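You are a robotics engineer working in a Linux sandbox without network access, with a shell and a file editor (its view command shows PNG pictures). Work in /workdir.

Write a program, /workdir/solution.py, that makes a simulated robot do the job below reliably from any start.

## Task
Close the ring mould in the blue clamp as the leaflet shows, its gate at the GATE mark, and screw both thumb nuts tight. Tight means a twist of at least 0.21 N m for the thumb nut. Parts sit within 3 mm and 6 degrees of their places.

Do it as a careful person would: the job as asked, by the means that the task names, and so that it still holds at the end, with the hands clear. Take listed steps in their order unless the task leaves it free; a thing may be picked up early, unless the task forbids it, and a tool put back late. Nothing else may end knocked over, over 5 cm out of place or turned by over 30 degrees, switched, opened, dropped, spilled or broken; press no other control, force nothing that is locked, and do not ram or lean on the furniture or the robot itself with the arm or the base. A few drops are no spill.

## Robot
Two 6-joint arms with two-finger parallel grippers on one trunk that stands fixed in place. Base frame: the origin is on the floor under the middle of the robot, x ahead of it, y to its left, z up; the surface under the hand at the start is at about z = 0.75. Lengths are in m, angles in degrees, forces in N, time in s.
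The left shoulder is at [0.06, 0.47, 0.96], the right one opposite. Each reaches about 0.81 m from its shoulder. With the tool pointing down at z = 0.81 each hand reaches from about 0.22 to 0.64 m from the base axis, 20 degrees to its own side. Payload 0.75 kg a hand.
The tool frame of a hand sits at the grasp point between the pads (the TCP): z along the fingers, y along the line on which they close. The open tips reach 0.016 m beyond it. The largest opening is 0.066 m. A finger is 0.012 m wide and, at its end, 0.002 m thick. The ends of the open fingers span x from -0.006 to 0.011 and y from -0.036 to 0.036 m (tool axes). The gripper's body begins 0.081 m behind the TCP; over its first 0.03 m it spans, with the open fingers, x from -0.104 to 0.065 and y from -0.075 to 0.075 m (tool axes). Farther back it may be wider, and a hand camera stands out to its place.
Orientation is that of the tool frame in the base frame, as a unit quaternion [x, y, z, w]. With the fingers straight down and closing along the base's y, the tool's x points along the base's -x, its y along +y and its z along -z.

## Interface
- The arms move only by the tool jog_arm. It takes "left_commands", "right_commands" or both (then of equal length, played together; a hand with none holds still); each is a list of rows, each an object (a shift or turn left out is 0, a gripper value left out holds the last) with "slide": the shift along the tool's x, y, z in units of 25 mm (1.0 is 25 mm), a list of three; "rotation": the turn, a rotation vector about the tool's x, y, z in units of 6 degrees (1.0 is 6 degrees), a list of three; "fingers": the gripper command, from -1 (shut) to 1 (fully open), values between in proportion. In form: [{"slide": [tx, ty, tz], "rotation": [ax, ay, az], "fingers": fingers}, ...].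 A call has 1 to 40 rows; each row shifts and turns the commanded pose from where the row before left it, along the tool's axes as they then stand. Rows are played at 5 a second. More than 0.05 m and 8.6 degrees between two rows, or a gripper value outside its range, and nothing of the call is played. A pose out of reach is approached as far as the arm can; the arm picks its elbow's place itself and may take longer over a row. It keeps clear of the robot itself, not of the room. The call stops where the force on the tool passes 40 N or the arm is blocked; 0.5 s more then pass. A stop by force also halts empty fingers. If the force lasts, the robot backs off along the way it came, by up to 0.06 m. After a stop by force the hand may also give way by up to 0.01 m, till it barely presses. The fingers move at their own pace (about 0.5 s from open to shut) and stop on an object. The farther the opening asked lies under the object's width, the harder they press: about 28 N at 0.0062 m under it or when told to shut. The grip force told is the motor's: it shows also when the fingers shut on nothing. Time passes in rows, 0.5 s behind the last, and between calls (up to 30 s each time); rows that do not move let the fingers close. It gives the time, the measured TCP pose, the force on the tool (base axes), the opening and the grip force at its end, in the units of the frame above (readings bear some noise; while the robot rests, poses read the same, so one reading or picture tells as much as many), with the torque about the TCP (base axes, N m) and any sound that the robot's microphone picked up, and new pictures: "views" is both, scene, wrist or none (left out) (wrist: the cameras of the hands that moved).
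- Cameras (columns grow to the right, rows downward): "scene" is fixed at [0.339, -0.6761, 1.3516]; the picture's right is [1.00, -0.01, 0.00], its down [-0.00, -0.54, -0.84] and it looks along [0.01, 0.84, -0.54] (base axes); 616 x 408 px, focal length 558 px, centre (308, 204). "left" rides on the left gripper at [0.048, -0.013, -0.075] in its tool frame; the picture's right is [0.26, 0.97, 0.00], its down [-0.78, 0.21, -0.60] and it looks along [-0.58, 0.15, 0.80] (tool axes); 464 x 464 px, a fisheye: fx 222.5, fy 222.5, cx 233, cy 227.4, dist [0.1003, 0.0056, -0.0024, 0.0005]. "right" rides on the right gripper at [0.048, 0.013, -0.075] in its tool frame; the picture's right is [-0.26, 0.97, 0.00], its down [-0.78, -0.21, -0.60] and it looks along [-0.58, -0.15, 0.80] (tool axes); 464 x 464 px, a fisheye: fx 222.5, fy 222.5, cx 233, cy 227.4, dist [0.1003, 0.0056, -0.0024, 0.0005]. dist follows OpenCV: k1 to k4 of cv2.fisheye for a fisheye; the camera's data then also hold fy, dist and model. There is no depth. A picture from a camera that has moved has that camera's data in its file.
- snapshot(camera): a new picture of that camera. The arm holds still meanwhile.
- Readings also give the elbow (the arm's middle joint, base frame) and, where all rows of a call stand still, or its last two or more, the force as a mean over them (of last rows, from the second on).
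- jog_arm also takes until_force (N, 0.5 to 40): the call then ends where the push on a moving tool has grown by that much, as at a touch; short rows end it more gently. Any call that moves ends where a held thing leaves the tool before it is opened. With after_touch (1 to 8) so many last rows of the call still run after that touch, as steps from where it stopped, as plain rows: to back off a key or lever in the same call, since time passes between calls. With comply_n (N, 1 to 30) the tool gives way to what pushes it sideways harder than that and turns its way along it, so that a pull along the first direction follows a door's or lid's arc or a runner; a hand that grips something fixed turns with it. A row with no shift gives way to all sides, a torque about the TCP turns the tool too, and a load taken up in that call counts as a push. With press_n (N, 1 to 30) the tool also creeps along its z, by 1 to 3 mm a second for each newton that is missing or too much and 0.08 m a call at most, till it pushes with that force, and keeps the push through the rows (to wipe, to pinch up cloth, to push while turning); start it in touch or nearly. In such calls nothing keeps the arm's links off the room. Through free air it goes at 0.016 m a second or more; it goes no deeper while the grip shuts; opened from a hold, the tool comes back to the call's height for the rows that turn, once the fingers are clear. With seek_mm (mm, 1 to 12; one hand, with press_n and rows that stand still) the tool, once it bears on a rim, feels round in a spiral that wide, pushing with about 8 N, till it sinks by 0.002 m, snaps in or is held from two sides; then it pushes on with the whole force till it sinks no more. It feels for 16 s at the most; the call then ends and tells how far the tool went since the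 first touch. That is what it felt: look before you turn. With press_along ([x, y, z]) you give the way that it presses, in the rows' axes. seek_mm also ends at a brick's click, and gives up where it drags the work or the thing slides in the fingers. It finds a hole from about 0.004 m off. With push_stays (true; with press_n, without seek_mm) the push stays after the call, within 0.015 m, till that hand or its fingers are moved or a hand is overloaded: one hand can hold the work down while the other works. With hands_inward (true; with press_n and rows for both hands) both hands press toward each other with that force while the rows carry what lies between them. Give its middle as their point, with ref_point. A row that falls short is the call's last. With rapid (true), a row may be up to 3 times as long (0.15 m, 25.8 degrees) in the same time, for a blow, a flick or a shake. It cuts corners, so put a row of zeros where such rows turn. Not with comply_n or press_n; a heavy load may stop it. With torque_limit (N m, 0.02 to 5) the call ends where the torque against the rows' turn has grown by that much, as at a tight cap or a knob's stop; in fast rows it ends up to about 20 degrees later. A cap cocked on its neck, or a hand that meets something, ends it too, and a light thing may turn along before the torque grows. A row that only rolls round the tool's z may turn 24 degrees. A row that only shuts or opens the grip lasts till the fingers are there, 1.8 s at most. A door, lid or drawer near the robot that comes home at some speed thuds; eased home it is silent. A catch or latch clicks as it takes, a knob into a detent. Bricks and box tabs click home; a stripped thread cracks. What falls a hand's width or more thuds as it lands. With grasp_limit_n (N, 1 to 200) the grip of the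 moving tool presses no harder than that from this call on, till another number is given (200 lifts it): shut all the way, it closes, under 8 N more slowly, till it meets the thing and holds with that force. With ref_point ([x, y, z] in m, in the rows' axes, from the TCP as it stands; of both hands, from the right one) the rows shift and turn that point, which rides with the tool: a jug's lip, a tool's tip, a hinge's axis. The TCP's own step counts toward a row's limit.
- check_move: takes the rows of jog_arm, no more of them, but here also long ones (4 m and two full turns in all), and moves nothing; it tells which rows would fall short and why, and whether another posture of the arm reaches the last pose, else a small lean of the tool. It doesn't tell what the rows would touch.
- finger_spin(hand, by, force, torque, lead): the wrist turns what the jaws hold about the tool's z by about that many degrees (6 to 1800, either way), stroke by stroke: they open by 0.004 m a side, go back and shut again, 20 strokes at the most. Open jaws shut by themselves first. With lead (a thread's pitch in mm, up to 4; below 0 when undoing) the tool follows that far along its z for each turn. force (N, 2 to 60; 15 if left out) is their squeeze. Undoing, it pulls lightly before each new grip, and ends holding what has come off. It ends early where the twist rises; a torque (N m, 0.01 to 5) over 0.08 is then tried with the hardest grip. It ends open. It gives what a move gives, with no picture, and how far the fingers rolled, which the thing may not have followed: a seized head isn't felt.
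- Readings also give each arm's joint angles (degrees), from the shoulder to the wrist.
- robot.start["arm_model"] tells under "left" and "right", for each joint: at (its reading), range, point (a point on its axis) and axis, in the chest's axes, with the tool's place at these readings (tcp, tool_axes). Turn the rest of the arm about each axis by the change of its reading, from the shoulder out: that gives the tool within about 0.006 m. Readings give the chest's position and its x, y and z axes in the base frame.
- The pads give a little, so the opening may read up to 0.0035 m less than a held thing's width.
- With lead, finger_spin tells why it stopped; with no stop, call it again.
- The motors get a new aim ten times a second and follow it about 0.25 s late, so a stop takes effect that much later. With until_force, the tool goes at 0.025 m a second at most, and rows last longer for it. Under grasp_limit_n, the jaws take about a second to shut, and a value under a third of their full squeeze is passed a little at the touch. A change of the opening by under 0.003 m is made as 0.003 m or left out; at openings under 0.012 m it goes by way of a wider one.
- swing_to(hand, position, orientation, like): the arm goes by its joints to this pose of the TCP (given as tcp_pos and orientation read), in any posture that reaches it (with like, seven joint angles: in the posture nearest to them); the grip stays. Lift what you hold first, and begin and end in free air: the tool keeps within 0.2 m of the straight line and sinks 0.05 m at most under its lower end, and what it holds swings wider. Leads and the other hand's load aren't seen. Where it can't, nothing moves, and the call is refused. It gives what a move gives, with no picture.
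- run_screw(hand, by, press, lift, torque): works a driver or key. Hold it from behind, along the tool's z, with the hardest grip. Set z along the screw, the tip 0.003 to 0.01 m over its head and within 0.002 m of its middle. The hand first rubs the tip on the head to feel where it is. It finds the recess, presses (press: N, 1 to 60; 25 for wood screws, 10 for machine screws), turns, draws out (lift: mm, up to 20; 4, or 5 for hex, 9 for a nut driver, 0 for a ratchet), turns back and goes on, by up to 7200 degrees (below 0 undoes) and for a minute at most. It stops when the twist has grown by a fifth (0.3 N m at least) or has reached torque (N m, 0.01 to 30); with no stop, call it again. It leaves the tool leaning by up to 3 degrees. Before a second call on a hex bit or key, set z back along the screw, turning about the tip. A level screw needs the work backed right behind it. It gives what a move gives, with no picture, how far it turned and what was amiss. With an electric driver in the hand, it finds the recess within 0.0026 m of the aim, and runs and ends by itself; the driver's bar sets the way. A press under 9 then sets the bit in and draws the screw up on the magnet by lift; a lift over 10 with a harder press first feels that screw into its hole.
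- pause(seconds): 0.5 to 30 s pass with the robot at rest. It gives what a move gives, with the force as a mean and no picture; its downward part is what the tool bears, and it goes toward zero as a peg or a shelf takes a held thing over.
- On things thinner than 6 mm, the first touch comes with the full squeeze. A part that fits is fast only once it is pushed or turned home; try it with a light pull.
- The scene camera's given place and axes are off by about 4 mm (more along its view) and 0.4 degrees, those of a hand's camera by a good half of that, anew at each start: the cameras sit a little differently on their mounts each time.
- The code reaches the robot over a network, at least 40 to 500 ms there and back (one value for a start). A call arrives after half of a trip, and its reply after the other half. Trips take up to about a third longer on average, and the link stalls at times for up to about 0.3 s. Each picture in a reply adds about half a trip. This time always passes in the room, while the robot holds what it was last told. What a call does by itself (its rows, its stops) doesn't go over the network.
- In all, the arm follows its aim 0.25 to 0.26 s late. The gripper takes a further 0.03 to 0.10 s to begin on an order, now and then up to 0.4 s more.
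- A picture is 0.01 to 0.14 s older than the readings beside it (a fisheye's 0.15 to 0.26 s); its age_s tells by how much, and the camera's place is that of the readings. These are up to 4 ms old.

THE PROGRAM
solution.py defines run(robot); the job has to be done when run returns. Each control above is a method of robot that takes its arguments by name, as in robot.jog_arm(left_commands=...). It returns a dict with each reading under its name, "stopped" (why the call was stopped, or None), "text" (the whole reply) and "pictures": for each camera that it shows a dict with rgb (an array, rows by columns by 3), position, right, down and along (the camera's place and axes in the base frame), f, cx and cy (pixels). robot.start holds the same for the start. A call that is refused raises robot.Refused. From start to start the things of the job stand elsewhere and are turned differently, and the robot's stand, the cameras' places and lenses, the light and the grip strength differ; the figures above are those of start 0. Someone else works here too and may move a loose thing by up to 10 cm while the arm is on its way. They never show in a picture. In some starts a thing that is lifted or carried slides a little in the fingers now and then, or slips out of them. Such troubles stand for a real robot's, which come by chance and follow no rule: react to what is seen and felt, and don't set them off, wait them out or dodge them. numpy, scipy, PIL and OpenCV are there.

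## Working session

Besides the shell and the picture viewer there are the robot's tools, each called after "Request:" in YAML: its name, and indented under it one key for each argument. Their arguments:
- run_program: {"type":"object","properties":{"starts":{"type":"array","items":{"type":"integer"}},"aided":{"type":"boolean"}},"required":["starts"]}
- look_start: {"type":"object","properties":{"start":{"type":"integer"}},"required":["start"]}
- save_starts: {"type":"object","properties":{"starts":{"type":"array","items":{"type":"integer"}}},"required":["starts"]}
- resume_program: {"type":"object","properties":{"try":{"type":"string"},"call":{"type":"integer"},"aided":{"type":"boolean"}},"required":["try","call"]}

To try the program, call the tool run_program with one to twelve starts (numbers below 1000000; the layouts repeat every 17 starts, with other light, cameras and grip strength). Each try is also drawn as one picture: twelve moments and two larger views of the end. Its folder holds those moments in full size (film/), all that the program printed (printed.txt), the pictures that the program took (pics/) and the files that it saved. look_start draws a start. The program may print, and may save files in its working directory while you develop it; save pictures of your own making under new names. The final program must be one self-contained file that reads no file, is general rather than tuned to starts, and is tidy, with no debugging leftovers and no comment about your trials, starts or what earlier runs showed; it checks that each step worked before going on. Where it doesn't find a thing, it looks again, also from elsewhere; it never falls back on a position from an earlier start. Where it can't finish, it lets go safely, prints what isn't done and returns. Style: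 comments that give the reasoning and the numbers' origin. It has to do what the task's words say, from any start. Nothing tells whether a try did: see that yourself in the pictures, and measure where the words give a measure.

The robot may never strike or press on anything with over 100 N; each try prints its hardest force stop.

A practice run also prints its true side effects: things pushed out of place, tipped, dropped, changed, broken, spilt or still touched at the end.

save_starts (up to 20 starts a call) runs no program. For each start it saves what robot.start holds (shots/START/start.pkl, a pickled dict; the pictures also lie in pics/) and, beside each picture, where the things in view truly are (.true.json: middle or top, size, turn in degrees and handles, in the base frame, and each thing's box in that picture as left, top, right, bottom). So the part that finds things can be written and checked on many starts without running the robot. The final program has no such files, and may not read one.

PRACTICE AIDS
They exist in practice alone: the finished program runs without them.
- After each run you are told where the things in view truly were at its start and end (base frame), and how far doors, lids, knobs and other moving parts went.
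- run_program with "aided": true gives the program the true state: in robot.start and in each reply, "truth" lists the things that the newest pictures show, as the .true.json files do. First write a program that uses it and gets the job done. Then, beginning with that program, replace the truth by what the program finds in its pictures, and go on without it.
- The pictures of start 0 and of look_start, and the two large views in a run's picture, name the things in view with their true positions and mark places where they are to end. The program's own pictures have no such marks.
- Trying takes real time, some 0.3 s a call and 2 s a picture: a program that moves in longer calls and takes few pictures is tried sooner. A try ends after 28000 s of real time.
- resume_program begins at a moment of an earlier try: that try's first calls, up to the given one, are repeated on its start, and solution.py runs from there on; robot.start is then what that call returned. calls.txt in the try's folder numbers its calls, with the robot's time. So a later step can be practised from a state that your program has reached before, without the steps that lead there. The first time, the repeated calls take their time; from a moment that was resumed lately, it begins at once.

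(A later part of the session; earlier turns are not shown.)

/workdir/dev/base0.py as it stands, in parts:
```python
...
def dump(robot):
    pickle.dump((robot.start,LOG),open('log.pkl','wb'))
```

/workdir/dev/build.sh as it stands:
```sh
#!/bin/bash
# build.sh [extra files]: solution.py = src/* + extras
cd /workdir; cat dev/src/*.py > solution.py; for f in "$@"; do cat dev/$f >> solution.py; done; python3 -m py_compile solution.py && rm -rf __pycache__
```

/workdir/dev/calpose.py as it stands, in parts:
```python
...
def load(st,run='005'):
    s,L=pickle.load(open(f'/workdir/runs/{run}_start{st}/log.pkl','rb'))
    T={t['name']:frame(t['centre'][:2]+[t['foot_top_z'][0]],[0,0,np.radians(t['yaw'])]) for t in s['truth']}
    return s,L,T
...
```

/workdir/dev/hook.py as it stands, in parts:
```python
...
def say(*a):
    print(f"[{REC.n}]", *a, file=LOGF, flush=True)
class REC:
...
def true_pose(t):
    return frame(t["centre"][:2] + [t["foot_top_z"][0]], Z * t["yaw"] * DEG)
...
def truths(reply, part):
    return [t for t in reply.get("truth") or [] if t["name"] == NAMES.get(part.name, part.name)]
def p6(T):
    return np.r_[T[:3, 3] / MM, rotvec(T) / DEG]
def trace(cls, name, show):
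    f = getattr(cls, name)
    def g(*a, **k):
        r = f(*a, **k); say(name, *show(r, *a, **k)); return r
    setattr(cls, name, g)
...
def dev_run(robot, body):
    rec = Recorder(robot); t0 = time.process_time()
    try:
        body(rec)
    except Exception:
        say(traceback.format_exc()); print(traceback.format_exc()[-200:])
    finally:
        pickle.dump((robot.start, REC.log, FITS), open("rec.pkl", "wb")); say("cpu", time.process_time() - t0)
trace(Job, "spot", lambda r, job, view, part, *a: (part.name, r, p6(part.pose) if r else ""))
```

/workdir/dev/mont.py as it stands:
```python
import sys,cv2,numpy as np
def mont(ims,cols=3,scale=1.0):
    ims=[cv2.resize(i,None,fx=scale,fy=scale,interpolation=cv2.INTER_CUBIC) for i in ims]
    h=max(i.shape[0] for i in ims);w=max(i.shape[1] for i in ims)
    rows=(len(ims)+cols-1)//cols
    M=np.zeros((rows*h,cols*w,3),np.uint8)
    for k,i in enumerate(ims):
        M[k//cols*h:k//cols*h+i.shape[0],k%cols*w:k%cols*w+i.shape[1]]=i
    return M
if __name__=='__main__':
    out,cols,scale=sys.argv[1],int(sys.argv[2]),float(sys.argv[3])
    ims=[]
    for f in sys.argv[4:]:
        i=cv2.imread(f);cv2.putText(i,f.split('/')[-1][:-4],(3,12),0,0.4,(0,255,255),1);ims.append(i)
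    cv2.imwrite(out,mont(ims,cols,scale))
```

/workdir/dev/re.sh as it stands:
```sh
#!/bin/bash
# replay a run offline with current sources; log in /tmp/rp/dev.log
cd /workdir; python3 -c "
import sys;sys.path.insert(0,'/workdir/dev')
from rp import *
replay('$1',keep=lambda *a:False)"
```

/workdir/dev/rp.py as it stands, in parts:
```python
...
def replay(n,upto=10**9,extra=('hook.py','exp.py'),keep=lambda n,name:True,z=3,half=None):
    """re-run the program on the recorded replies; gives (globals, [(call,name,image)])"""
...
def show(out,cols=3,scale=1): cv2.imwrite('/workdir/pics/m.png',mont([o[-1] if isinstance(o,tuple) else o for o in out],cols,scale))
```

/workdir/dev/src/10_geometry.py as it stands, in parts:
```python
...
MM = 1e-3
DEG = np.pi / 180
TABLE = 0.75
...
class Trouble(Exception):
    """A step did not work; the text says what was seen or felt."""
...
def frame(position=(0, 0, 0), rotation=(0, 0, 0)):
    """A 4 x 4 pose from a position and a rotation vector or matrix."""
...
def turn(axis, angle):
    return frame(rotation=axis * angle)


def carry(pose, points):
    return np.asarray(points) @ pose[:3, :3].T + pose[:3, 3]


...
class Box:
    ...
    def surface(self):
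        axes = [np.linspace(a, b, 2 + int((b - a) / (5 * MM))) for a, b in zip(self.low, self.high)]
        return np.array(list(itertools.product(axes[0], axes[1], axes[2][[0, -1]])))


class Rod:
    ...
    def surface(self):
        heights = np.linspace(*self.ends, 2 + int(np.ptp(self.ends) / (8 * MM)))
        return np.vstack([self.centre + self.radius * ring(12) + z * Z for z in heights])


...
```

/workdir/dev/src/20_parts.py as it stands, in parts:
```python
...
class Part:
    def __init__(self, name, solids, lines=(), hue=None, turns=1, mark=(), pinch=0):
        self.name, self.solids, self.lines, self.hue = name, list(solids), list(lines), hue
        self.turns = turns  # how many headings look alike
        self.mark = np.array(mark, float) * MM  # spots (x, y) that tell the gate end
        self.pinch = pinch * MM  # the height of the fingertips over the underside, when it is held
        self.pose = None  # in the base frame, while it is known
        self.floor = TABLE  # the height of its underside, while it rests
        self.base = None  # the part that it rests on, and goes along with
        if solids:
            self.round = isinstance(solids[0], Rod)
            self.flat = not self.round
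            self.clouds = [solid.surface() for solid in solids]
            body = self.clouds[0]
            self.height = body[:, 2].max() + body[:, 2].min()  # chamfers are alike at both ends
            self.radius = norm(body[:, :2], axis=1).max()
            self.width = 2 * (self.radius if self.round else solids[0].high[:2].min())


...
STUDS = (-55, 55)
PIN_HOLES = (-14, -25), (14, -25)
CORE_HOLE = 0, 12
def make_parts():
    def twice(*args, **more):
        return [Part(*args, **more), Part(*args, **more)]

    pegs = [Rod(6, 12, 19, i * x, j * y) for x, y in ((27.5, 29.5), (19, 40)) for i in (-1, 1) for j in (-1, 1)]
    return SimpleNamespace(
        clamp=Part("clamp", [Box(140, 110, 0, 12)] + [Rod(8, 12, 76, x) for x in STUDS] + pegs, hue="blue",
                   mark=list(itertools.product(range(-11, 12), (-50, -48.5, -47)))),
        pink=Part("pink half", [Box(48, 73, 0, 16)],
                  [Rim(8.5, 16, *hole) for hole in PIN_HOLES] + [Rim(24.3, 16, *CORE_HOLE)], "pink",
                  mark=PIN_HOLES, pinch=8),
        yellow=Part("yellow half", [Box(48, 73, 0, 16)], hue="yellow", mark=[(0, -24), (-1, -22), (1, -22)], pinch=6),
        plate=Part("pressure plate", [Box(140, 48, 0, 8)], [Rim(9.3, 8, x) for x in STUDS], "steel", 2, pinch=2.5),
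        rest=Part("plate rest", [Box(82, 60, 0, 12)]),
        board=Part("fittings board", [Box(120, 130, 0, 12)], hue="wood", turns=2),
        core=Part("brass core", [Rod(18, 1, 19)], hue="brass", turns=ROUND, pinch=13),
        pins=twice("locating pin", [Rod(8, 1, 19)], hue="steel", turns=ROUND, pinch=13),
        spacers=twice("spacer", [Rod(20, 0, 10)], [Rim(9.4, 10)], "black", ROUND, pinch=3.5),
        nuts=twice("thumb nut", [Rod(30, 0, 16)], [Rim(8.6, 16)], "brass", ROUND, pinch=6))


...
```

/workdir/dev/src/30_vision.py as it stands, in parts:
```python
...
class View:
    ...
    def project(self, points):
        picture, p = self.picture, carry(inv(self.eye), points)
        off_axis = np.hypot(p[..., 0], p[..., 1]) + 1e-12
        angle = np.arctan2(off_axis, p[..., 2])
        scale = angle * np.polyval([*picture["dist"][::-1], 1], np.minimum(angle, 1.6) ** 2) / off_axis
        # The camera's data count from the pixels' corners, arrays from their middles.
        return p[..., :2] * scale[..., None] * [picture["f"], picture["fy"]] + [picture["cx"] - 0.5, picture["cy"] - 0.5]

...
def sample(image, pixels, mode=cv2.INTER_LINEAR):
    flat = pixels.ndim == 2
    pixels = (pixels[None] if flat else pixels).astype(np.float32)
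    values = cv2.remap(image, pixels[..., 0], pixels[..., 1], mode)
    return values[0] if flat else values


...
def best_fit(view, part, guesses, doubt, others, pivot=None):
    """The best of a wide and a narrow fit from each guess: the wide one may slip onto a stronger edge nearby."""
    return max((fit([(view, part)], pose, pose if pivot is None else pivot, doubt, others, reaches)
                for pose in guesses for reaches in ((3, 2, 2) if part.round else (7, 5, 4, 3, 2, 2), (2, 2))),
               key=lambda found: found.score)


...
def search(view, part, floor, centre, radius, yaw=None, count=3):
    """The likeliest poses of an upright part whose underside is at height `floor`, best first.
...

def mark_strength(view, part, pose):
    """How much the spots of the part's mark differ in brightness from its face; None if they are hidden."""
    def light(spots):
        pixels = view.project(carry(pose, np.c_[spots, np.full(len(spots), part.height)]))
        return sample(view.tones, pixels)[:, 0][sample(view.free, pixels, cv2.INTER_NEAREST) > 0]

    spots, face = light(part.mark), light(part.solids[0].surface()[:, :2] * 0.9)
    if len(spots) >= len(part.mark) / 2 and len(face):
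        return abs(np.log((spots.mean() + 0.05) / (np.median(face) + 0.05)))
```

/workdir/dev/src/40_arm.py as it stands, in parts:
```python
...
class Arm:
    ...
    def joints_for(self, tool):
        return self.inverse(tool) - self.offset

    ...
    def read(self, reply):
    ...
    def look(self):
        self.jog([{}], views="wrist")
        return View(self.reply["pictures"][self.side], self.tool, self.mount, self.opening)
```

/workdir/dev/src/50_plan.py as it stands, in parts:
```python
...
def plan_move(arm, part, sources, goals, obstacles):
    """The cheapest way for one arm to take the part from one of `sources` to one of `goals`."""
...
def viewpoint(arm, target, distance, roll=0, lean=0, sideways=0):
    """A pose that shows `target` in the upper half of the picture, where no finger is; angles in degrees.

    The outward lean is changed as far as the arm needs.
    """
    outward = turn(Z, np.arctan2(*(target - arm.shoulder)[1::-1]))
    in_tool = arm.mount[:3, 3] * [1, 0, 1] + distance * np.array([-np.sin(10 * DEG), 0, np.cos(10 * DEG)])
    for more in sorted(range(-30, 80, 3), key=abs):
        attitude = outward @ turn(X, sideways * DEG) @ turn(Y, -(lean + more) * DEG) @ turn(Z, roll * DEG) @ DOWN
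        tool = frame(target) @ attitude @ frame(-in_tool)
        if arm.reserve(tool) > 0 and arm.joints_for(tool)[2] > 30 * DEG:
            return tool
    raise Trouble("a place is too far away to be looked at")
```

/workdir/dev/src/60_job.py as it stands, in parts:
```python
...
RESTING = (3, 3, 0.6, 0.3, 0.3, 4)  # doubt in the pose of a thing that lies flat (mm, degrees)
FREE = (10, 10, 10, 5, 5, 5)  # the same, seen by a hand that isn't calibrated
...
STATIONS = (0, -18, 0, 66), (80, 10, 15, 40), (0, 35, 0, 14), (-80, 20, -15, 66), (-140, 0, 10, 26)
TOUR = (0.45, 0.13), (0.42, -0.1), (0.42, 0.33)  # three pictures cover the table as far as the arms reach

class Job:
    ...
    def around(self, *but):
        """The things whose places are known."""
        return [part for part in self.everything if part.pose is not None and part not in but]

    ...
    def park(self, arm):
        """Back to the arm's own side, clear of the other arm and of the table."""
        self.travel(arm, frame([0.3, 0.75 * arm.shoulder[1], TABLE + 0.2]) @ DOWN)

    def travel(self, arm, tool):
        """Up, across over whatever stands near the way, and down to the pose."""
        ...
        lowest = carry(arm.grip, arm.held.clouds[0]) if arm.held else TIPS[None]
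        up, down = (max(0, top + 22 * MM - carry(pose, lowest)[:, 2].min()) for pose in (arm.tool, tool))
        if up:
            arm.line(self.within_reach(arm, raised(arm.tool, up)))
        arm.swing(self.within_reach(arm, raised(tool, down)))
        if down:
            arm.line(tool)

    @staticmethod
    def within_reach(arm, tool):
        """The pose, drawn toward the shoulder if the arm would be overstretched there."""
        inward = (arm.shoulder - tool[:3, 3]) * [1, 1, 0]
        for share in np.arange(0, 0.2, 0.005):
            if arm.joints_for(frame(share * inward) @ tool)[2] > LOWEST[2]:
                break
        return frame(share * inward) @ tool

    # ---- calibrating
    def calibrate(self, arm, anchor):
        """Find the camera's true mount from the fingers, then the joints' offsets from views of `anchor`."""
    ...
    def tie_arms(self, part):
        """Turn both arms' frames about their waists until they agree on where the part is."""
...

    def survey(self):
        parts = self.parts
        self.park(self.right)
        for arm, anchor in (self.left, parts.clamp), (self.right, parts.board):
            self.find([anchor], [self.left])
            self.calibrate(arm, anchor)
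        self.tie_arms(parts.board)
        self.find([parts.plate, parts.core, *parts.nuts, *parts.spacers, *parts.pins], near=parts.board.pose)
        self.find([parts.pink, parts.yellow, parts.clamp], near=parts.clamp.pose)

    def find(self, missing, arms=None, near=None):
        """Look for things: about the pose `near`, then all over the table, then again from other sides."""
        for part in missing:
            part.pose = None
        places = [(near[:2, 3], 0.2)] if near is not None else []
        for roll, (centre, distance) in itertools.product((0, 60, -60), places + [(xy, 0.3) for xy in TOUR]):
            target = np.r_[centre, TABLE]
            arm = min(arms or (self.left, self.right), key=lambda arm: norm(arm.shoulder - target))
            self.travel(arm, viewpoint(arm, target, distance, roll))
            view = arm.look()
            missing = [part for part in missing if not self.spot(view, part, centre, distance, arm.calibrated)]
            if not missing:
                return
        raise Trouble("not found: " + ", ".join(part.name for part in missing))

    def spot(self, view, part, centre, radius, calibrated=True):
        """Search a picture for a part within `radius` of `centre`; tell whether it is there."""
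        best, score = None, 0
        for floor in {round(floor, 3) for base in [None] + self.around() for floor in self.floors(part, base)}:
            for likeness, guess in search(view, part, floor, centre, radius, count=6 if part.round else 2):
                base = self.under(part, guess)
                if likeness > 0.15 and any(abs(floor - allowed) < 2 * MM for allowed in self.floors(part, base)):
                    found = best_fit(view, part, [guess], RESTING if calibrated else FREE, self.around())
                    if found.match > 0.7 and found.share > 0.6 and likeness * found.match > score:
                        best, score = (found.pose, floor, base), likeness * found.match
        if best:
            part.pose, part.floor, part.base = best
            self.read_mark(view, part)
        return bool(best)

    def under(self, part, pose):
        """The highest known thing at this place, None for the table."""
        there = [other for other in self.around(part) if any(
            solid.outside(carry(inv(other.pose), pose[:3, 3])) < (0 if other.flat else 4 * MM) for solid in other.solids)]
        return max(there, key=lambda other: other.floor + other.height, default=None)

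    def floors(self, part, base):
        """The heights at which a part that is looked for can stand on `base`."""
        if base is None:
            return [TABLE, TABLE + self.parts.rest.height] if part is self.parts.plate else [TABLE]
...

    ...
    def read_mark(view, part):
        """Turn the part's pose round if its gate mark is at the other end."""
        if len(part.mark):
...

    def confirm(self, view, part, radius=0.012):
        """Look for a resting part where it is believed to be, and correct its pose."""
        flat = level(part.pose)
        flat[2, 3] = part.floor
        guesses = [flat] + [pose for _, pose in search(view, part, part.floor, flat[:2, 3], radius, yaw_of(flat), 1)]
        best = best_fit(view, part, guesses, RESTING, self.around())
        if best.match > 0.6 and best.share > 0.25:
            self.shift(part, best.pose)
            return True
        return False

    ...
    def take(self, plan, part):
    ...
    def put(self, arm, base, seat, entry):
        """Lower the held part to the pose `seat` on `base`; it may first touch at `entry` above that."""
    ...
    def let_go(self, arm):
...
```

View /workdir/pics/m.png

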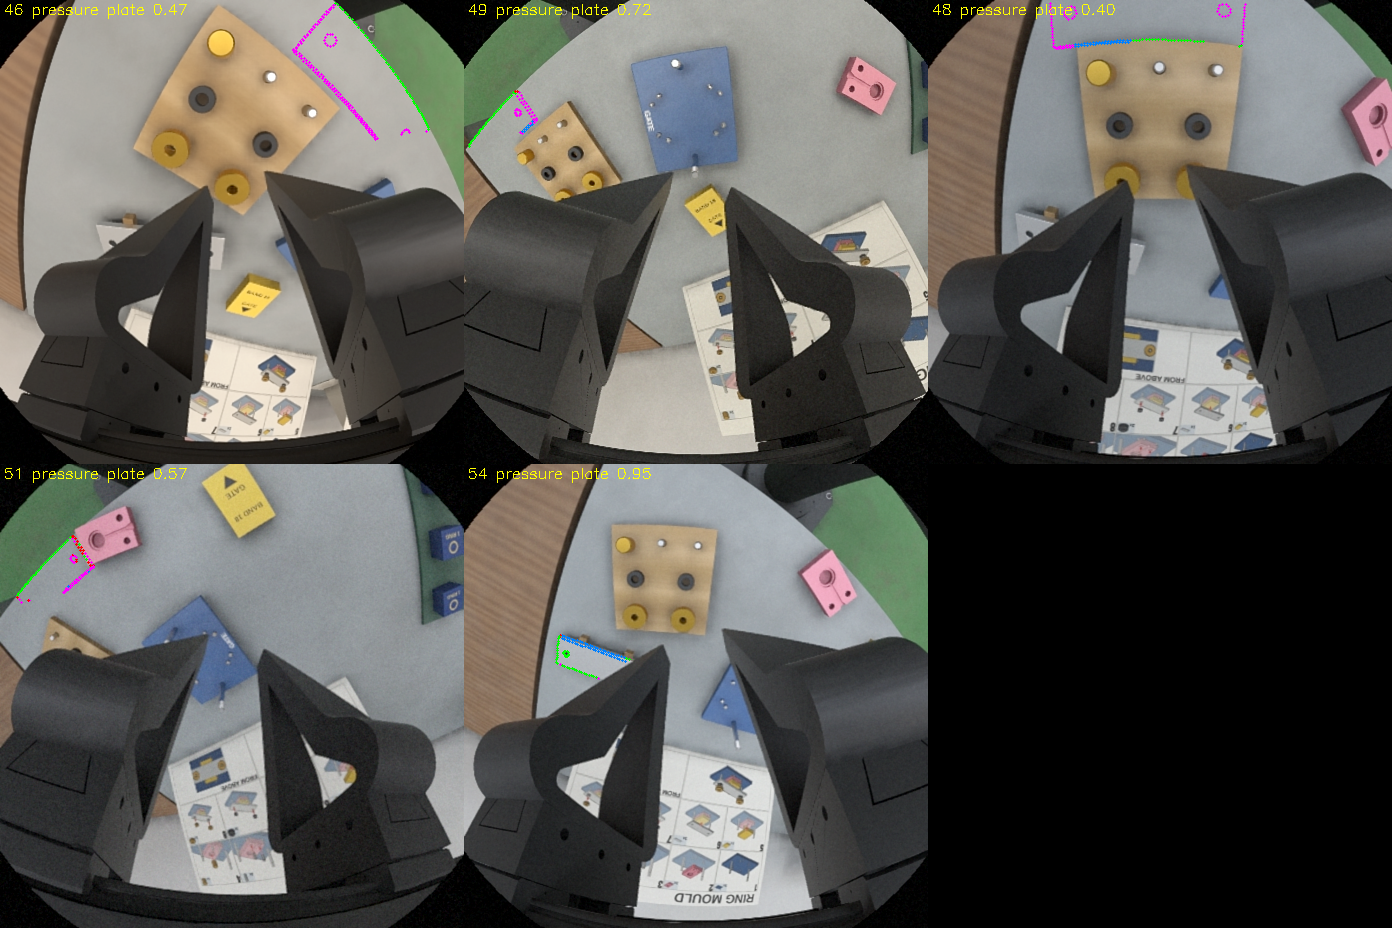

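```bash
cd /workdir; python3 - <<'E'
p='dev/src/50_plan.py';s=open(p).read()
s=s.replace("distance * np.array([-np.sin(10 * DEG), 0, np.cos(10 * DEG)])","distance * Z")
open(p,'w').write(s)
p='dev/src/20_parts.py';s=open(p).read()
s=s.replace('''"steel", 2, pinch=2.5)''','''"steel", 2,
                   mark=[(x, 0) for x in STUDS], pinch=2.5)''')
s=s.replace("# spots (x, y) that tell the gate end","# spots (x, y) that stand out on its face and tell the gate end")
open(p,'w').write(s)

p='dev/src/60_job.py';s=open(p).read()
a=s.index("    def survey(self)");b=s.index("    def under(")
s=s[:a]+'''    def survey(self):
        parts = self.parts
        self.park(self.right)
        for arm, anchor in (self.left, parts.clamp), (self.right, parts.board):
            self.find([anchor], arms=[self.left])
            self.calibrate(arm, anchor)
        self.tie_arms(parts.board)
        self.find([parts.core, *parts.nuts, *parts.spacers, *parts.pins, parts.plate], parts.board.pose)
        self.find([parts.pink, parts.yellow])

    def find(self, missing, near=None, arms=None):
        """Look for things: about the pose `near`, then all over the table, then again from other sides.

        What is made out from afar or in part is only believed after a close look.
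        """
        for part in missing:
            part.pose = None
        places = [(near[:2, 3], CLOSE)] * (near is not None) + [(xy, AFAR) for xy in TOUR]
        looks = [(*place, roll, True) for roll in (0, 60, -60) for place in places]
        while missing and looks:
            centre, distance, roll, planned = looks.pop(0)
            target = np.r_[centre, TABLE]
            arm = min(arms or (self.left, self.right), key=lambda arm: norm(arm.shoulder - target))
            self.travel(arm, viewpoint(arm, target, distance, roll))
            view = arm.look()
            for part in missing:
                seen = self.spot(view, part, centre, 0.7 * distance, RESTING if arm.calibrated else FREE)
                if seen and seen.sure:
                    part.pose, part.floor, part.base = seen.pose, seen.floor, seen.base
                elif seen and planned:
                    looks.insert(0, (seen.pose[:2, 3], CLOSE, roll, False))
            missing = [part for part in missing if part.pose is None]
        if missing:
            raise Trouble("not found: " + ", ".join(part.name for part in missing))

    def spot(self, view, part, centre, radius, doubt):
        """The best sighting of a part within `radius` of `centre` in a picture, or None."""
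        sightings = []
        for floor in {round(floor, 3) for base in [None] + self.around() for floor in self.floors(part, base)}:
            for likeness, guess in search(view, part, floor, centre, radius, count=6 if part.round else 2):
                base = self.under(part, guess)
                if likeness < 0.15 or all(abs(floor - allowed) > 2 * MM for allowed in self.floors(part, base)):
                    continue
                seen = best_fit(view, part, [guess], doubt, self.around())
                seen.floor, seen.base, seen.likeness = floor, base, likeness
                seen.pose, marked = read_mark(view, part, seen.pose)
                seen.sure = (marked and seen.share > 0.85 and seen.match > 0.7 and seen.score > 0.5
                             and norm((view.eye - seen.pose)[:3, 3]) < 1.3 * CLOSE)
                if seen.match > 0.6 and seen.score > 0.45:
                    sightings.append(seen)
        return max(sightings, key=lambda seen: seen.likeness * seen.score, default=None)

'''+s[b:]
a=s.index("    @staticmethod\n    def read_mark");b=s.index("    def confirm")
s=s[:a]+s[b:]
s=s.replace("TOUR = (0.45, 0.13), (0.42, -0.1), (0.42, 0.33)","CLOSE, AFAR = 0.2, 0.32  # from the camera to what it looks at\nTOUR = (0.46, 0.14), (0.5, -0.08), (0.46, 0.32)")
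open(p,'w').write(s)

p='dev/src/30_vision.py';s=open(p).read()
a=s.index("def mark_strength")
s=s[:a]+'''def read_mark(view, part, pose):
    """The pose with the part's mark at the right end, and whether the mark is plain to see."""
    def light(spots, pose):
        pixels = view.project(carry(pose, np.c_[spots, np.full(len(spots), part.height)]))
        seen = sample(view.free, pixels, cv2.INTER_NEAREST) > 0
        return np.log(sample(view.tones, pixels)[seen, 0] + 0.05) if seen.mean() > 0.6 else np.array([np.nan])

    if not len(part.mark):
        return pose, True
    face = np.median(light(part.solids[0].surface()[:, :2] * 0.9, pose))
    other = pose @ turn(Z, np.pi)
    here, there = (abs(light(part.mark, way).mean() - face) for way in (pose, other))
    return pose if here >= there else other, (abs(here - there) if part.turns == 1 else here) > 0.15
'''
open(p,'w').write(s)

p='dev/hook.py';s=open(p).read()
s=s.replace('''trace(Job, "spot", lambda r, job, view, part, *a: (part.name, r, p6(part.pose) if r else ""))''','''trace(Job, "spot", lambda r, job, view, part, *a: (part.name, *((r.sure, f"like {r.likeness:.2f} share {r.share:.2f} match {r.match:.2f} score {r.score:.2f}", p6(r.pose)) if r else ("-",))))
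def report(job, reply, only=None):
    for part in job.around():
        ts = truths(reply, part)
        if ts and only in (None, part):
            t = min(ts, key=lambda t: norm(np.array(t["centre"][:2]) - part.pose[:2, 3]))
            d = p6(inv(true_pose(t)) @ part.pose); d[:3] = (part.pose - true_pose(t))[:3, 3] / MM
            if part.round: d[5] = 0
            elif part.turns == 2: d[5] = (d[5] + 90) % 180 - 90
            say("vs truth", part.name, d, t["centre"], t["tilt"])
ARMKEYS = "offset calibrated bias grip aim mount shoulder links".split()
def checkpoint(job, tag):
    idx = lambda p: None if p is None else job.everything.index(p)
    st = dict(n=REC.n, start=job.robot.start, arms=[dict({k: getattr(a, k) for k in ARMKEYS}, held=idx(a.held)) for a in (job.left, job.right)],
              parts=[(p.pose, p.floor, idx(p.base)) for p in job.everything])
    pickle.dump(st, open(f"ck_{tag}.pkl", "wb")); say("checkpoint", tag)
def restore(robot, path):
    st = pickle.load(open(path, "rb")); now = robot.start; robot.start = st["start"]; job = Job(robot); REC.n = REC.base = st["n"]
    at = lambda i: None if i is None else job.everything[i]
    for p, (pose, floor, base) in zip(job.everything, st["parts"]): p.pose, p.floor, p.base = pose, floor, at(base)
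    for a, d in zip((job.left, job.right), st["arms"]):
        a.__dict__.update(d); a.held = at(d["held"]); a.read(now)
    return job''')
open(p,'w').write(s)
E
cat > dev/exp.py <<'E'
def step(job, part, base, seat, entry):
    L = job.left
    say("=====", part.name)
    for _ in range(2):
        plan = plan_move(L, part, [part.pose], [base.pose @ seat], job.around(part))
        say("plan", plan.cost, L.joints_for(plan.tool) / DEG)
        try:
            job.take(plan, part); break
        except Trouble as e:
            say("TROUBLE", e); job.find([part], part.pose)
    left = job.put(L, base, seat, entry * MM)
    say("rel", p6(inv(base.pose) @ part.pose))
    L.look()
    job.let_go(L); part.base = base; v = L.look(); job.confirm(v, part)
    report(job, L.reply, part); report(job, L.reply, base)
def body(robot):
    job = Job(robot); P = job.parts; L, R = job.left, job.right
    job.survey()
    job.park(R); job.park(L)
    report(job, robot.snapshot(camera="scene"))
    checkpoint(job, "survey")
    step(job, P.pink, P.clamp, frame(12 * MM * Z), 8)
    checkpoint(job, "pink")
    P.pins.sort(key=lambda p: -p.pose[1, 3])
    for pin, hole in zip(P.pins, PIN_HOLES):
        step(job, pin, P.pink, frame(np.r_[hole, 4] * MM), 12)
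    checkpoint(job, "pins")
    step(job, P.core, P.pink, frame(np.r_[CORE_HOLE, 4] * MM), 12)
    checkpoint(job, "core")
    step(job, P.yellow, P.pink, frame(16 * MM * Z), 12)
    checkpoint(job, "yellow")
def run(robot):
    dev_run(robot, body)
E
dev/re.sh 014_start7; cat /tmp/rp/dev.log | cut -c1-200; dev/build.sh hook.py exp.py
```

```text
v/src/60_job.py", line 143, in find
    places = [(near[:2, 3], CLOSE)] * (near is not None) + [(xy, AFAR) for xy in TOUR]
               ~~~~^^^^^^^
TypeError: 'NoneType' object is not subscriptable

[1] Traceback (most recent call last):
  File "/workdir/dev/hook.py", line 57, in dev_run
    body(rec)
    ~~~~^^^^^
  File "/workdir/dev/exp.py", line 18, in body
    job.survey()
    ~~~~~~~~~~^^
  File "/workdir/dev/src/60_job.py", line 130, in survey
    self.find([anchor], arms=[self.left])
    ~~~~~~~~~^^^^^^^^^^^^^^^^^^^^^^^^^^^^
  File "/workdir/dev/src/60_job.py", line 143, in find
    places = [(near[:2, 3], CLOSE)] * (near is not None) + [(xy, AFAR) for xy in TOUR]
               ~~~~^^^^^^^
TypeError: 'NoneType' object is not subscriptable

[1] cpu 0.01273787999999998
```

Request:
run_program:
  starts: [3]
  aided: true

```text
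start 3: the program ran to its end; ended at 3 s after 1 calls; force stops 0; side effects: none; picture: runs/015_start3/film.png
truly, at the start (base frame, m): mould clamp middle [0.482, 0.16, 0.788], turned -83.0 degrees; pink mould half middle [0.389, 0.327, 0.758], turned 48.0 degrees; brass core middle [0.317, -0.113, 0.772], turned -80.0 degrees; yellow mould half middle [0.34, 0.19, 0.758], turned -97.0 degrees; pressure plate middle [0.504, -0.061, 0.766], turned -121.0 degrees; locating pin middle [0.301, -0.034, 0.766], turned -80.0 degrees; spacer middle [0.344, -0.037, 0.767], turned -80.0 degrees; locating pin middle [0.308, -0.074, 0.766], turned -80.0 degrees; spacer middle [0.354, -0.096, 0.767], turned -80.0 degrees; thumb nut middle [0.388, -0.03, 0.77], turned -80.0 degrees; thumb nut middle [0.398, -0.089, 0.77], turned -80.0 degrees; fittings board middle [0.352, -0.066, 0.756], turned -80.0 degrees; plate rest middle [0.504, -0.061, 0.756], turned -121.0 degrees; mould leaflet middle [0.729, 0.097, 0.883], turned -83.0 degrees
truly, at the end (base frame, m): mould clamp middle [0.482, 0.16, 0.788], turned -83.0 degrees; pink mould half middle [0.389, 0.327, 0.758], turned 48.0 degrees; brass core middle [0.317, -0.113, 0.772], turned -80.0 degrees; yellow mould half middle [0.34, 0.19, 0.758], turned -97.0 degrees; pressure plate middle [0.504, -0.061, 0.766], turned -121.0 degrees; locating pin middle [0.301, -0.034, 0.766], turned -80.0 degrees; spacer middle [0.344, -0.037, 0.767], turned -80.0 degrees; locating pin middle [0.308, -0.074, 0.766], turned -80.0 degrees; spacer middle [0.354, -0.096, 0.767], turned -80.0 degrees; thumb nut middle [0.388, -0.03, 0.77], turned -80.0 degrees; thumb nut middle [0.398, -0.089, 0.77], turned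 -80.0 degrees; fittings board middle [0.352, -0.066, 0.756], turned -80.0 degrees; counterweight middle [0.525, -0.481, 0.767], turned -90.0 degrees; counterweight middle [0.525, -0.549, 0.767], turned -90.0 degrees; plate rest middle [0.504, -0.061, 0.756], turned -121.0 degrees; weight board middle [0.555, -0.515, 0.765], turned -90.0 degrees
le "solution.py", line 880, in find
    places = [(near[:2, 3], CLOSE)] * (near is not None) + [(xy, AFAR) for xy in TOUR]
               ~~~~^^^^^^^
TypeError: 'NoneType' object is not subscriptable
```

```bash
cd /workdir; d=$(ls -d runs/* | tail -1); cat $d/dev.log | grep -v "line \|fingers\|solve\|  fit" | cut -c1-170
```

```text
[1] Traceback (most recent call last):
    body(rec)
    ~~~~^^^^^
    job.survey()
    ~~~~~~~~~~^^
    self.find([anchor], arms=[self.left])
    ~~~~~~~~~^^^^^^^^^^^^^^^^^^^^^^^^^^^^
    places = [(near[:2, 3], CLOSE)] * (near is not None) + [(xy, AFAR) for xy in TOUR]
               ~~~~^^^^^^^
TypeError: 'NoneType' object is not subscriptable

[1] cpu 0.016990649999999996
```

```bash
cd /workdir; sed -i 's/places = \[(near\[:2, 3\], CLOSE)\] \* (near is not None) + /places = ([] if near is None else [(near[:2, 3], CLOSE)]) + /' dev/src/60_job.py; dev/re.sh 014_start7; cat /tmp/rp/dev.log | cut -c1-200 | head; dev/build.sh hook.py exp.py
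```

```text
diverged at 5 jog_arm ['left_commands', 'views'] vs jog_arm ['left_commands']
[3]   fit clamp share 0.98 match 1.00 score 0.94 [ 0.19 -0.58  0.02 -1.44  0.68  0.01]
[3]   fit clamp share 0.99 match 0.47 score 0.43 [ 0.97 -0.5   0.2   0.15  0.49  0.07]
[3] spot clamp False like 0.78 share 0.98 match 1.00 score 0.94 [437.97 138.61 750.02   1.34  -0.87 -14.99]
[4] cpu 1.0567593499999999
```

Request:
run_program:
  starts: [3]
  aided: true

```text
start 3: the program ran to its end; ended at 125 s after 46 calls; force stops 0; side effects: none; picture: runs/016_start3/film.png
truly, at the start (base frame, m): mould clamp middle [0.482, 0.16, 0.788], turned -83.0 degrees; pink mould half middle [0.389, 0.327, 0.758], turned 48.0 degrees; brass core middle [0.317, -0.113, 0.772], turned -80.0 degrees; yellow mould half middle [0.34, 0.19, 0.758], turned -97.0 degrees; pressure plate middle [0.504, -0.061, 0.766], turned -121.0 degrees; locating pin middle [0.301, -0.034, 0.766], turned -80.0 degrees; spacer middle [0.344, -0.037, 0.767], turned -80.0 degrees; locating pin middle [0.308, -0.074, 0.766], turned -80.0 degrees; spacer middle [0.354, -0.096, 0.767], turned -80.0 degrees; thumb nut middle [0.388, -0.03, 0.77], turned -80.0 degrees; thumb nut middle [0.398, -0.089, 0.77], turned -80.0 degrees; fittings board middle [0.352, -0.066, 0.756], turned -80.0 degrees; plate rest middle [0.504, -0.061, 0.756], turned -121.0 degrees; mould leaflet middle [0.729, 0.097, 0.883], turned -83.0 degrees
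truly, at the end (base frame, m): mould clamp middle [0.482, 0.16, 0.788], turned -83.0 degrees; pink mould half middle [0.389, 0.327, 0.758], turned 48.0 degrees; brass core middle [0.317, -0.113, 0.772], turned -80.0 degrees; yellow mould half middle [0.34, 0.19, 0.758], turned -97.0 degrees; pressure plate middle [0.504, -0.061, 0.766], turned -121.0 degrees; locating pin middle [0.301, -0.034, 0.766], turned -80.0 degrees; spacer middle [0.344, -0.037, 0.767], turned -80.0 degrees; locating pin middle [0.308, -0.074, 0.766], turned -80.0 degrees; spacer middle [0.354, -0.096, 0.767], turned -80.0 degrees; thumb nut middle [0.388, -0.03, 0.77], turned -80.0 degrees; thumb nut middle [0.398, -0.089, 0.77], turned -80.0 degrees; counterweight middle [0.525, -0.481, 0.767], turned -90.0 degrees; fittings board middle [0.352, -0.066, 0.756], turned -80.0 degrees; mould leaflet middle [0.729, 0.097, 0.883], turned -83.0 degrees; counterweight middle [0.525, -0.549, 0.767], turned -90.0 degrees; ring case middle [0.525, 0.535, 0.769], turned -86.0 degrees
~~~~~~~~~^^^^^^^^^^^^^^^^^^^^^^^^^^^^
  File "solution.py", line 896, in find
    raise Trouble("not found: " + ", ".join(part.name for part in missing))
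<run_path>.Trouble: not found: fittings board
```

```bash
cd /workdir; d=$(ls -d runs/* | tail -1); cat $d/dev.log | grep -v "line \|fingers\|solve\|  fit" | cut -c1-170
```

```text
[3] spot clamp False like 0.72 share 0.96 match 0.99 score 0.94 [463.36 156.52 748.72  -5.05   1.78 -83.22]
[5] spot clamp True like 0.69 share 0.86 match 1.00 score 0.98 [471.54 160.93 750.61  -5.36   1.7  -82.16]
[20] calibrate left [-0.    0.52 -0.33  4.5  -1.73 -0.89] [495.26 174.1  750.     0.     0.   -82.13] [ 46.8  -13.46 -76.24]
[22] spot fittings board False like 0.80 share 0.79 match 0.97 score 0.84 [371.54 -54.74 749.47  -0.04  -0.08 101.16]
[24] spot fittings board False like 0.79 share 0.84 match 0.98 score 0.95 [370.28 -55.78 750.46  -0.19   0.22 101.03]
[26] spot fittings board -
[28] spot fittings board -
[30] spot fittings board -
[32] spot fittings board False like 0.44 share 0.42 match 1.00 score 0.99 [370.17 -55.46 749.98   0.01   0.   101.24]
[34] spot fittings board False like 0.78 share 0.75 match 0.96 score 0.95 [369.69 -55.61 750.12  -0.14   0.09 100.93]
[36] spot fittings board -
[38] spot fittings board False like 0.25 share 0.43 match 0.63 score 0.51 [378.68 239.74 749.85  -0.05  -0.05 174.6 ]
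[40] spot fittings board -
[42] spot fittings board False like 0.79 share 0.84 match 1.00 score 0.90 [371.08 -56.14 749.86   0.06   0.06 101.14]
[44] spot fittings board False like 0.79 share 0.82 match 0.99 score 0.96 [370.5  -55.98 750.81  -0.17  -0.08 101.  ]
[46] spot fittings board -
[46] Traceback (most recent call last):
    body(rec)
    ~~~~^^^^^
    job.survey()
    ~~~~~~~~~~^^
    self.find([anchor], arms=[self.left])
    ~~~~~~~~~^^^^^^^^^^^^^^^^^^^^^^^^^^^^
    raise Trouble("not found: " + ", ".join(part.name for part in missing))
<run_path>.Trouble: not found: fittings board

[46] cpu 26.948947167
```

```bash
cd /workdir; sed -i 's/seen.share > 0.85 and seen.match > 0.7/seen.share > 0.7 and seen.match > 0.7/' dev/src/60_job.py; dev/build.sh hook.py exp.py
```

```text
(no output)
```

Request:
run_program:
  starts: [3]
  aided: true

```text
start 3: the program ran to its end; ended at 256 s after 98 calls; force stops 0; side effects: none; picture: runs/017_start3/film.png
truly, at the start (base frame, m): mould clamp middle [0.482, 0.16, 0.788], turned -83.0 degrees; pink mould half middle [0.389, 0.327, 0.758], turned 48.0 degrees; brass core middle [0.317, -0.113, 0.772], turned -80.0 degrees; yellow mould half middle [0.34, 0.19, 0.758], turned -97.0 degrees; pressure plate middle [0.504, -0.061, 0.766], turned -121.0 degrees; locating pin middle [0.301, -0.034, 0.766], turned -80.0 degrees; spacer middle [0.344, -0.037, 0.767], turned -80.0 degrees; locating pin middle [0.308, -0.074, 0.766], turned -80.0 degrees; spacer middle [0.354, -0.096, 0.767], turned -80.0 degrees; thumb nut middle [0.388, -0.03, 0.77], turned -80.0 degrees; thumb nut middle [0.398, -0.089, 0.77], turned -80.0 degrees; fittings board middle [0.352, -0.066, 0.756], turned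 -80.0 degrees; plate rest middle [0.504, -0.061, 0.756], turned -121.0 degrees; mould leaflet middle [0.729, 0.097, 0.883], turned -83.0 degrees
truly, at the end (base frame, m): mould clamp middle [0.482, 0.16, 0.788], turned -83.0 degrees; pink mould half middle [0.389, 0.327, 0.758], turned 48.0 degrees; brass core middle [0.317, -0.113, 0.772], turned -80.0 degrees; yellow mould half middle [0.34, 0.19, 0.758], turned -97.0 degrees; pressure plate middle [0.504, -0.061, 0.766], turned -121.0 degrees; locating pin middle [0.301, -0.034, 0.766], turned -80.0 degrees; spacer middle [0.344, -0.037, 0.767], turned -80.0 degrees; locating pin middle [0.308, -0.074, 0.766], turned -80.0 degrees; spacer middle [0.354, -0.096, 0.767], turned -80.0 degrees; thumb nut middle [0.388, -0.03, 0.77], turned -80.0 degrees; thumb nut middle [0.398, -0.089, 0.77], turned -80.0 degrees; plate rest middle [0.504, -0.061, 0.756], turned -121.0 degrees; fittings board middle [0.352, -0.066, 0.756], turned -80.0 degrees; ring case middle [0.525, 0.535, 0.769], turned -86.0 degrees; mould leaflet middle [0.729, 0.097, 0.883], turned -83.0 degrees; pad middle [0.44, 0.575, 0.753], turned -90.0 degrees
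^^^^^^^^^^^^^^^^^^^^^^^^^^^^^^^^^^^^^^^^^^
  File "solution.py", line 896, in find
    raise Trouble("not found: " + ", ".join(part.name for part in missing))
<run_path>.Trouble: not found: thumb nut
```

```bash
cd /workdir; d=$(ls -d runs/* | tail -1); cat $d/dev.log | grep -v "line \|fingers\|solve\|  fit" | cut -c1-170
```

```text
[3] spot clamp False like 0.72 share 0.96 match 1.00 score 0.94 [462.86 156.45 748.64  -4.95   1.81 -83.26]
[5] spot clamp True like 0.70 share 0.83 match 0.99 score 0.98 [471.32 160.98 750.42  -5.31   1.73 -82.3 ]
[20] calibrate left [-0.    0.56 -0.4   4.48 -1.64 -0.86] [495.16 173.98 750.     0.     0.   -82.17] [ 46.81 -13.44 -76.23]
[22] spot fittings board False like 0.79 share 0.77 match 0.97 score 0.86 [371.18 -55.38 749.67  -0.07   0.01 101.19]
[24] spot fittings board True like 0.79 share 0.82 match 0.99 score 0.95 [370.05 -55.55 750.38  -0.11   0.19 100.94]
[40] calibrate right [-0.    0.31 -0.2  -1.2  -1.93 -0.63] [362.72 -68.52 750.     0.     0.    99.41] [ 48.65  13.71 -73.07]
[48] spot brass core -
[48] spot thumb nut False like 0.87 share 0.68 match 1.00 score 0.72 [402.67 -85.42 761.23   0.07   0.06  -0.  ]
[48] spot thumb nut False like 0.87 share 0.68 match 1.00 score 0.72 [402.67 -85.42 761.23   0.07   0.06  -0.  ]
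[48] spot spacer False like 0.85 share 0.68 match 1.00 score 0.78 [358.   -93.31 762.03  -0.01  -0.01  -0.  ]
[48] spot spacer False like 0.85 share 0.68 match 1.00 score 0.78 [358.   -93.31 762.03  -0.01  -0.01  -0.  ]
[48] spot locating pin False like 0.82 share 0.64 match 0.94 score 0.56 [304.4  -33.25 755.98  -0.     0.    -0.  ]
[48] spot locating pin False like 0.82 share 0.64 match 0.94 score 0.56 [304.4  -33.25 755.98  -0.     0.    -0.  ]
[48] spot pressure plate -
[50] spot brass core -
[50] spot thumb nut False like 0.83 share 0.65 match 0.97 score 0.81 [402.53 -85.14 761.79  -0.01   0.01  -0.  ]
[50] spot thumb nut False like 0.83 share 0.65 match 0.97 score 0.81 [402.53 -85.14 761.79  -0.01   0.01  -0.  ]
[50] spot spacer False like 0.87 share 0.64 match 1.00 score 0.75 [347.36 -34.45 761.88  -0.     0.    -0.  ]
[50] spot spacer False like 0.87 share 0.64 match 1.00 score 0.75 [347.36 -34.45 761.88  -0.     0.    -0.  ]
[50] spot locating pin False like 0.82 share 0.68 match 1.00 score 0.69 [303.17 -31.56 756.06   0.     0.01  -0.01]
[50] spot locating pin False like 0.82 share 0.68 match 1.00 score 0.69 [303.17 -31.56 756.06   0.     0.01  -0.01]
[50] spot pressure plate -
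[52] spot brass core False like 0.83 share 1.00 match 0.73 score 0.45 [ 322.03 -110.99  761.59   -0.07   -0.02    0.  ]
[52] spot thumb nut False like 0.83 share 0.65 match 1.00 score 0.78 [402.48 -85.35 761.81   0.02   0.02  -0.  ]
[52] spot thumb nut False like 0.83 share 0.65 match 1.00 score 0.78 [402.48 -85.35 761.81   0.02   0.02  -0.  ]
[52] spot spacer False like 0.88 share 0.64 match 1.00 score 0.79 [347.54 -34.62 761.81   0.     0.02  -0.  ]
[52] spot spacer False like 0.88 share 0.64 match 1.00 score 0.79 [347.54 -34.62 761.81   0.     0.02  -0.  ]
[52] spot locating pin False like 0.84 share 0.68 match 0.89 score 0.66 [303.17 -32.05 756.03  -0.    -0.     0.  ]
[52] spot locating pin False like 0.84 share 0.68 match 0.89 score 0.66 [303.17 -32.05 756.03  -0.    -0.     0.  ]
[52] spot pressure plate -
[54] spot brass core -
[54] spot thumb nut False like 0.83 share 0.51 match 1.00 score 0.73 [392.19 -26.02 761.62  -0.03   0.02  -0.  ]
[54] spot thumb nut False like 0.83 share 0.51 match 1.00 score 0.73 [392.19 -26.02 761.62  -0.03   0.02  -0.  ]
[54] spot spacer True like 0.81 share 0.78 match 1.00 score 0.84 [358.23 -93.43 761.79  -0.    -0.01  -0.  ]
[54] spot spacer False like 0.64 share 0.67 match 1.00 score 0.75 [347.41 -34.63 761.9   -0.02  -0.01   0.  ]
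[54] spot locating pin False like 0.78 share 0.68 match 0.89 score 0.54 [312.68 -71.09 755.99   0.     0.     0.  ]
[54] spot locating pin False like 0.78 share 0.68 match 0.89 score 0.54 [312.68 -71.09 755.99   0.     0.     0.  ]
[54] spot pressure plate -
[56] spot brass core True like 0.50 share 0.84 match 0.78 score 0.51 [396.87 -28.66 762.11  -0.04   0.    -0.  ]
[56] spot thumb nut False like 0.84 share 0.68 match 0.97 score 0.65 [402.85 -85.13 761.5    0.01   0.01  -0.  ]
[56] spot thumb nut False like 0.84 share 0.68 match 0.97 score 0.65 [402.85 -85.13 761.5    0.01   0.01  -0.  ]
[56] spot spacer False like 0.65 share 0.67 match 1.00 score 0.73 [347.57 -34.51 761.91  -0.02  -0.01  -0.  ]
[56] spot locating pin False like 0.82 share 0.64 match 0.89 score 0.60 [312.83 -70.72 755.96   0.     0.    -0.  ]
[56] spot locating pin False like 0.82 share 0.64 match 0.89 score 0.60 [312.83 -70.72 755.96   0.     0.    -0.  ]
[56] spot pressure plate -
[58] spot thumb nut True like 0.91 share 1.00 match 1.00 score 0.69 [402.77 -85.51 760.51   0.03   0.03  -0.  ]
[58] spot thumb nut -
[58] spot spacer False like 0.48 share 0.66 match 1.00 score 0.67 [347.5  -34.59 761.8   -0.04  -0.04  -0.  ]
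[58] spot locating pin -
[58] spot locating pin -
[58] spot pressure plate True like 0.67 share 0.79 match 0.87 score 0.58 [513.88 -59.58 750.63  -0.21  -0.03  59.46]
[60] spot thumb nut -
[60] spot spacer False like 0.48 share 0.66 match 1.00 score 0.66 [347.4  -34.69 761.82  -0.04  -0.04  -0.  ]
[60] spot locating pin -
[60] spot locating pin -
[63] spot thumb nut -
[63] spot spacer False like 0.67 share 0.63 match 0.75 score 0.61 [350.89 -28.68 761.89   0.03  -0.01  -0.  ]
[63] spot locating pin False like 0.57 share 0.27 match 1.00 score 0.85 [505.87 100.07 762.     0.01  -0.01  -0.  ]
[63] spot locating pin False like 0.57 share 0.27 match 1.00 score 0.85 [505.87 100.07 762.     0.01  -0.01  -0.  ]
[65] spot thumb nut -
[65] spot spacer -
[65] spot locating pin -
[65] spot locating pin -
[67] spot thumb nut -
[67] spot spacer -
[67] spot locating pin False like 0.42 share 0.79 match 0.91 score 0.47 [459.92 130.41 762.    -0.     0.01   0.01]
[67] spot locating pin False like 0.42 share 0.79 match 0.91 score 0.47 [459.92 130.41 762.    -0.     0.01   0.01]
[70] spot thumb nut -
[70] spot spacer True like 0.83 share 0.79 match 1.00 score 0.86 [347.88 -34.26 761.82  -0.    -0.    -0.  ]
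[70] spot locating pin False like 0.83 share 0.64 match 0.94 score 0.56 [305.58 -31.1  755.98   0.     0.    -0.  ]
[70] spot locating pin False like 0.83 share 0.64 match 0.94 score 0.56 [305.58 -31.1  755.98   0.     0.    -0.  ]
[72] spot thumb nut -
[72] spot locating pin False like 0.46 share 1.00 match 0.86 score 0.74 [ 478.4  -105.06  758.      0.      0.     -0.  ]
[72] spot locating pin False like 0.46 share 1.00 match 0.86 score 0.74 [ 478.4  -105.06  758.      0.      0.     -0.  ]
[74] spot thumb nut -
[74] spot locating pin True like 0.28 share 1.00 match 0.89 score 0.75 [ 478.87 -104.37  758.06   -0.     -0.      0.  ]
[74] spot locating pin True like 0.33 share 1.00 match 0.77 score 0.62 [ 456.67 -104.27  750.      0.01    0.      0.  ]
[76] spot thumb nut -
[78] spot thumb nut -
[80] spot thumb nut -
[83] spot thumb nut -
[86] spot thumb nut -
[88] spot thumb nut -
[90] spot thumb nut -
[93] spot thumb nut -
[96] spot thumb nut -
[98] spot thumb nut -
[98] Traceback (most recent call last):
    body(rec)
    ~~~~^^^^^
    job.survey()
    ~~~~~~~~~~^^
    self.find([parts.core, *parts.nuts, *parts.spacers, *parts.pins, parts.plate], parts.board.pose)
    ~~~~~~~~~^^^^^^^^^^^^^^^^^^^^^^^^^^^^^^^^^^^^^^^^^^^^^^^^^^^^^^^^^^^^^^^^^^^^^^^^^^^^^^^^^^^^^^^
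    raise Trouble("not found: " + ", ".join(part.name for part in missing))
<run_path>.Trouble: not found: thumb nut

[98] cpu 32.31884984
```

```bash
cd /workdir; cat > /tmp/v.py <<'E'
import sys;sys.path.insert(0,'/workdir/dev')
from rp import *
g,out=replay('017',keep=lambda n,name:(name=='brass core' and n in(48,50,52,56)) or (name=='locating pin' and n in (74,)) or (name=='pressure plate' and n==58),z=4,half=110,upto=76)
print(len(out))
show(out[:30],6,1)
E
python3 /tmp/v.py
```

```text
41
```

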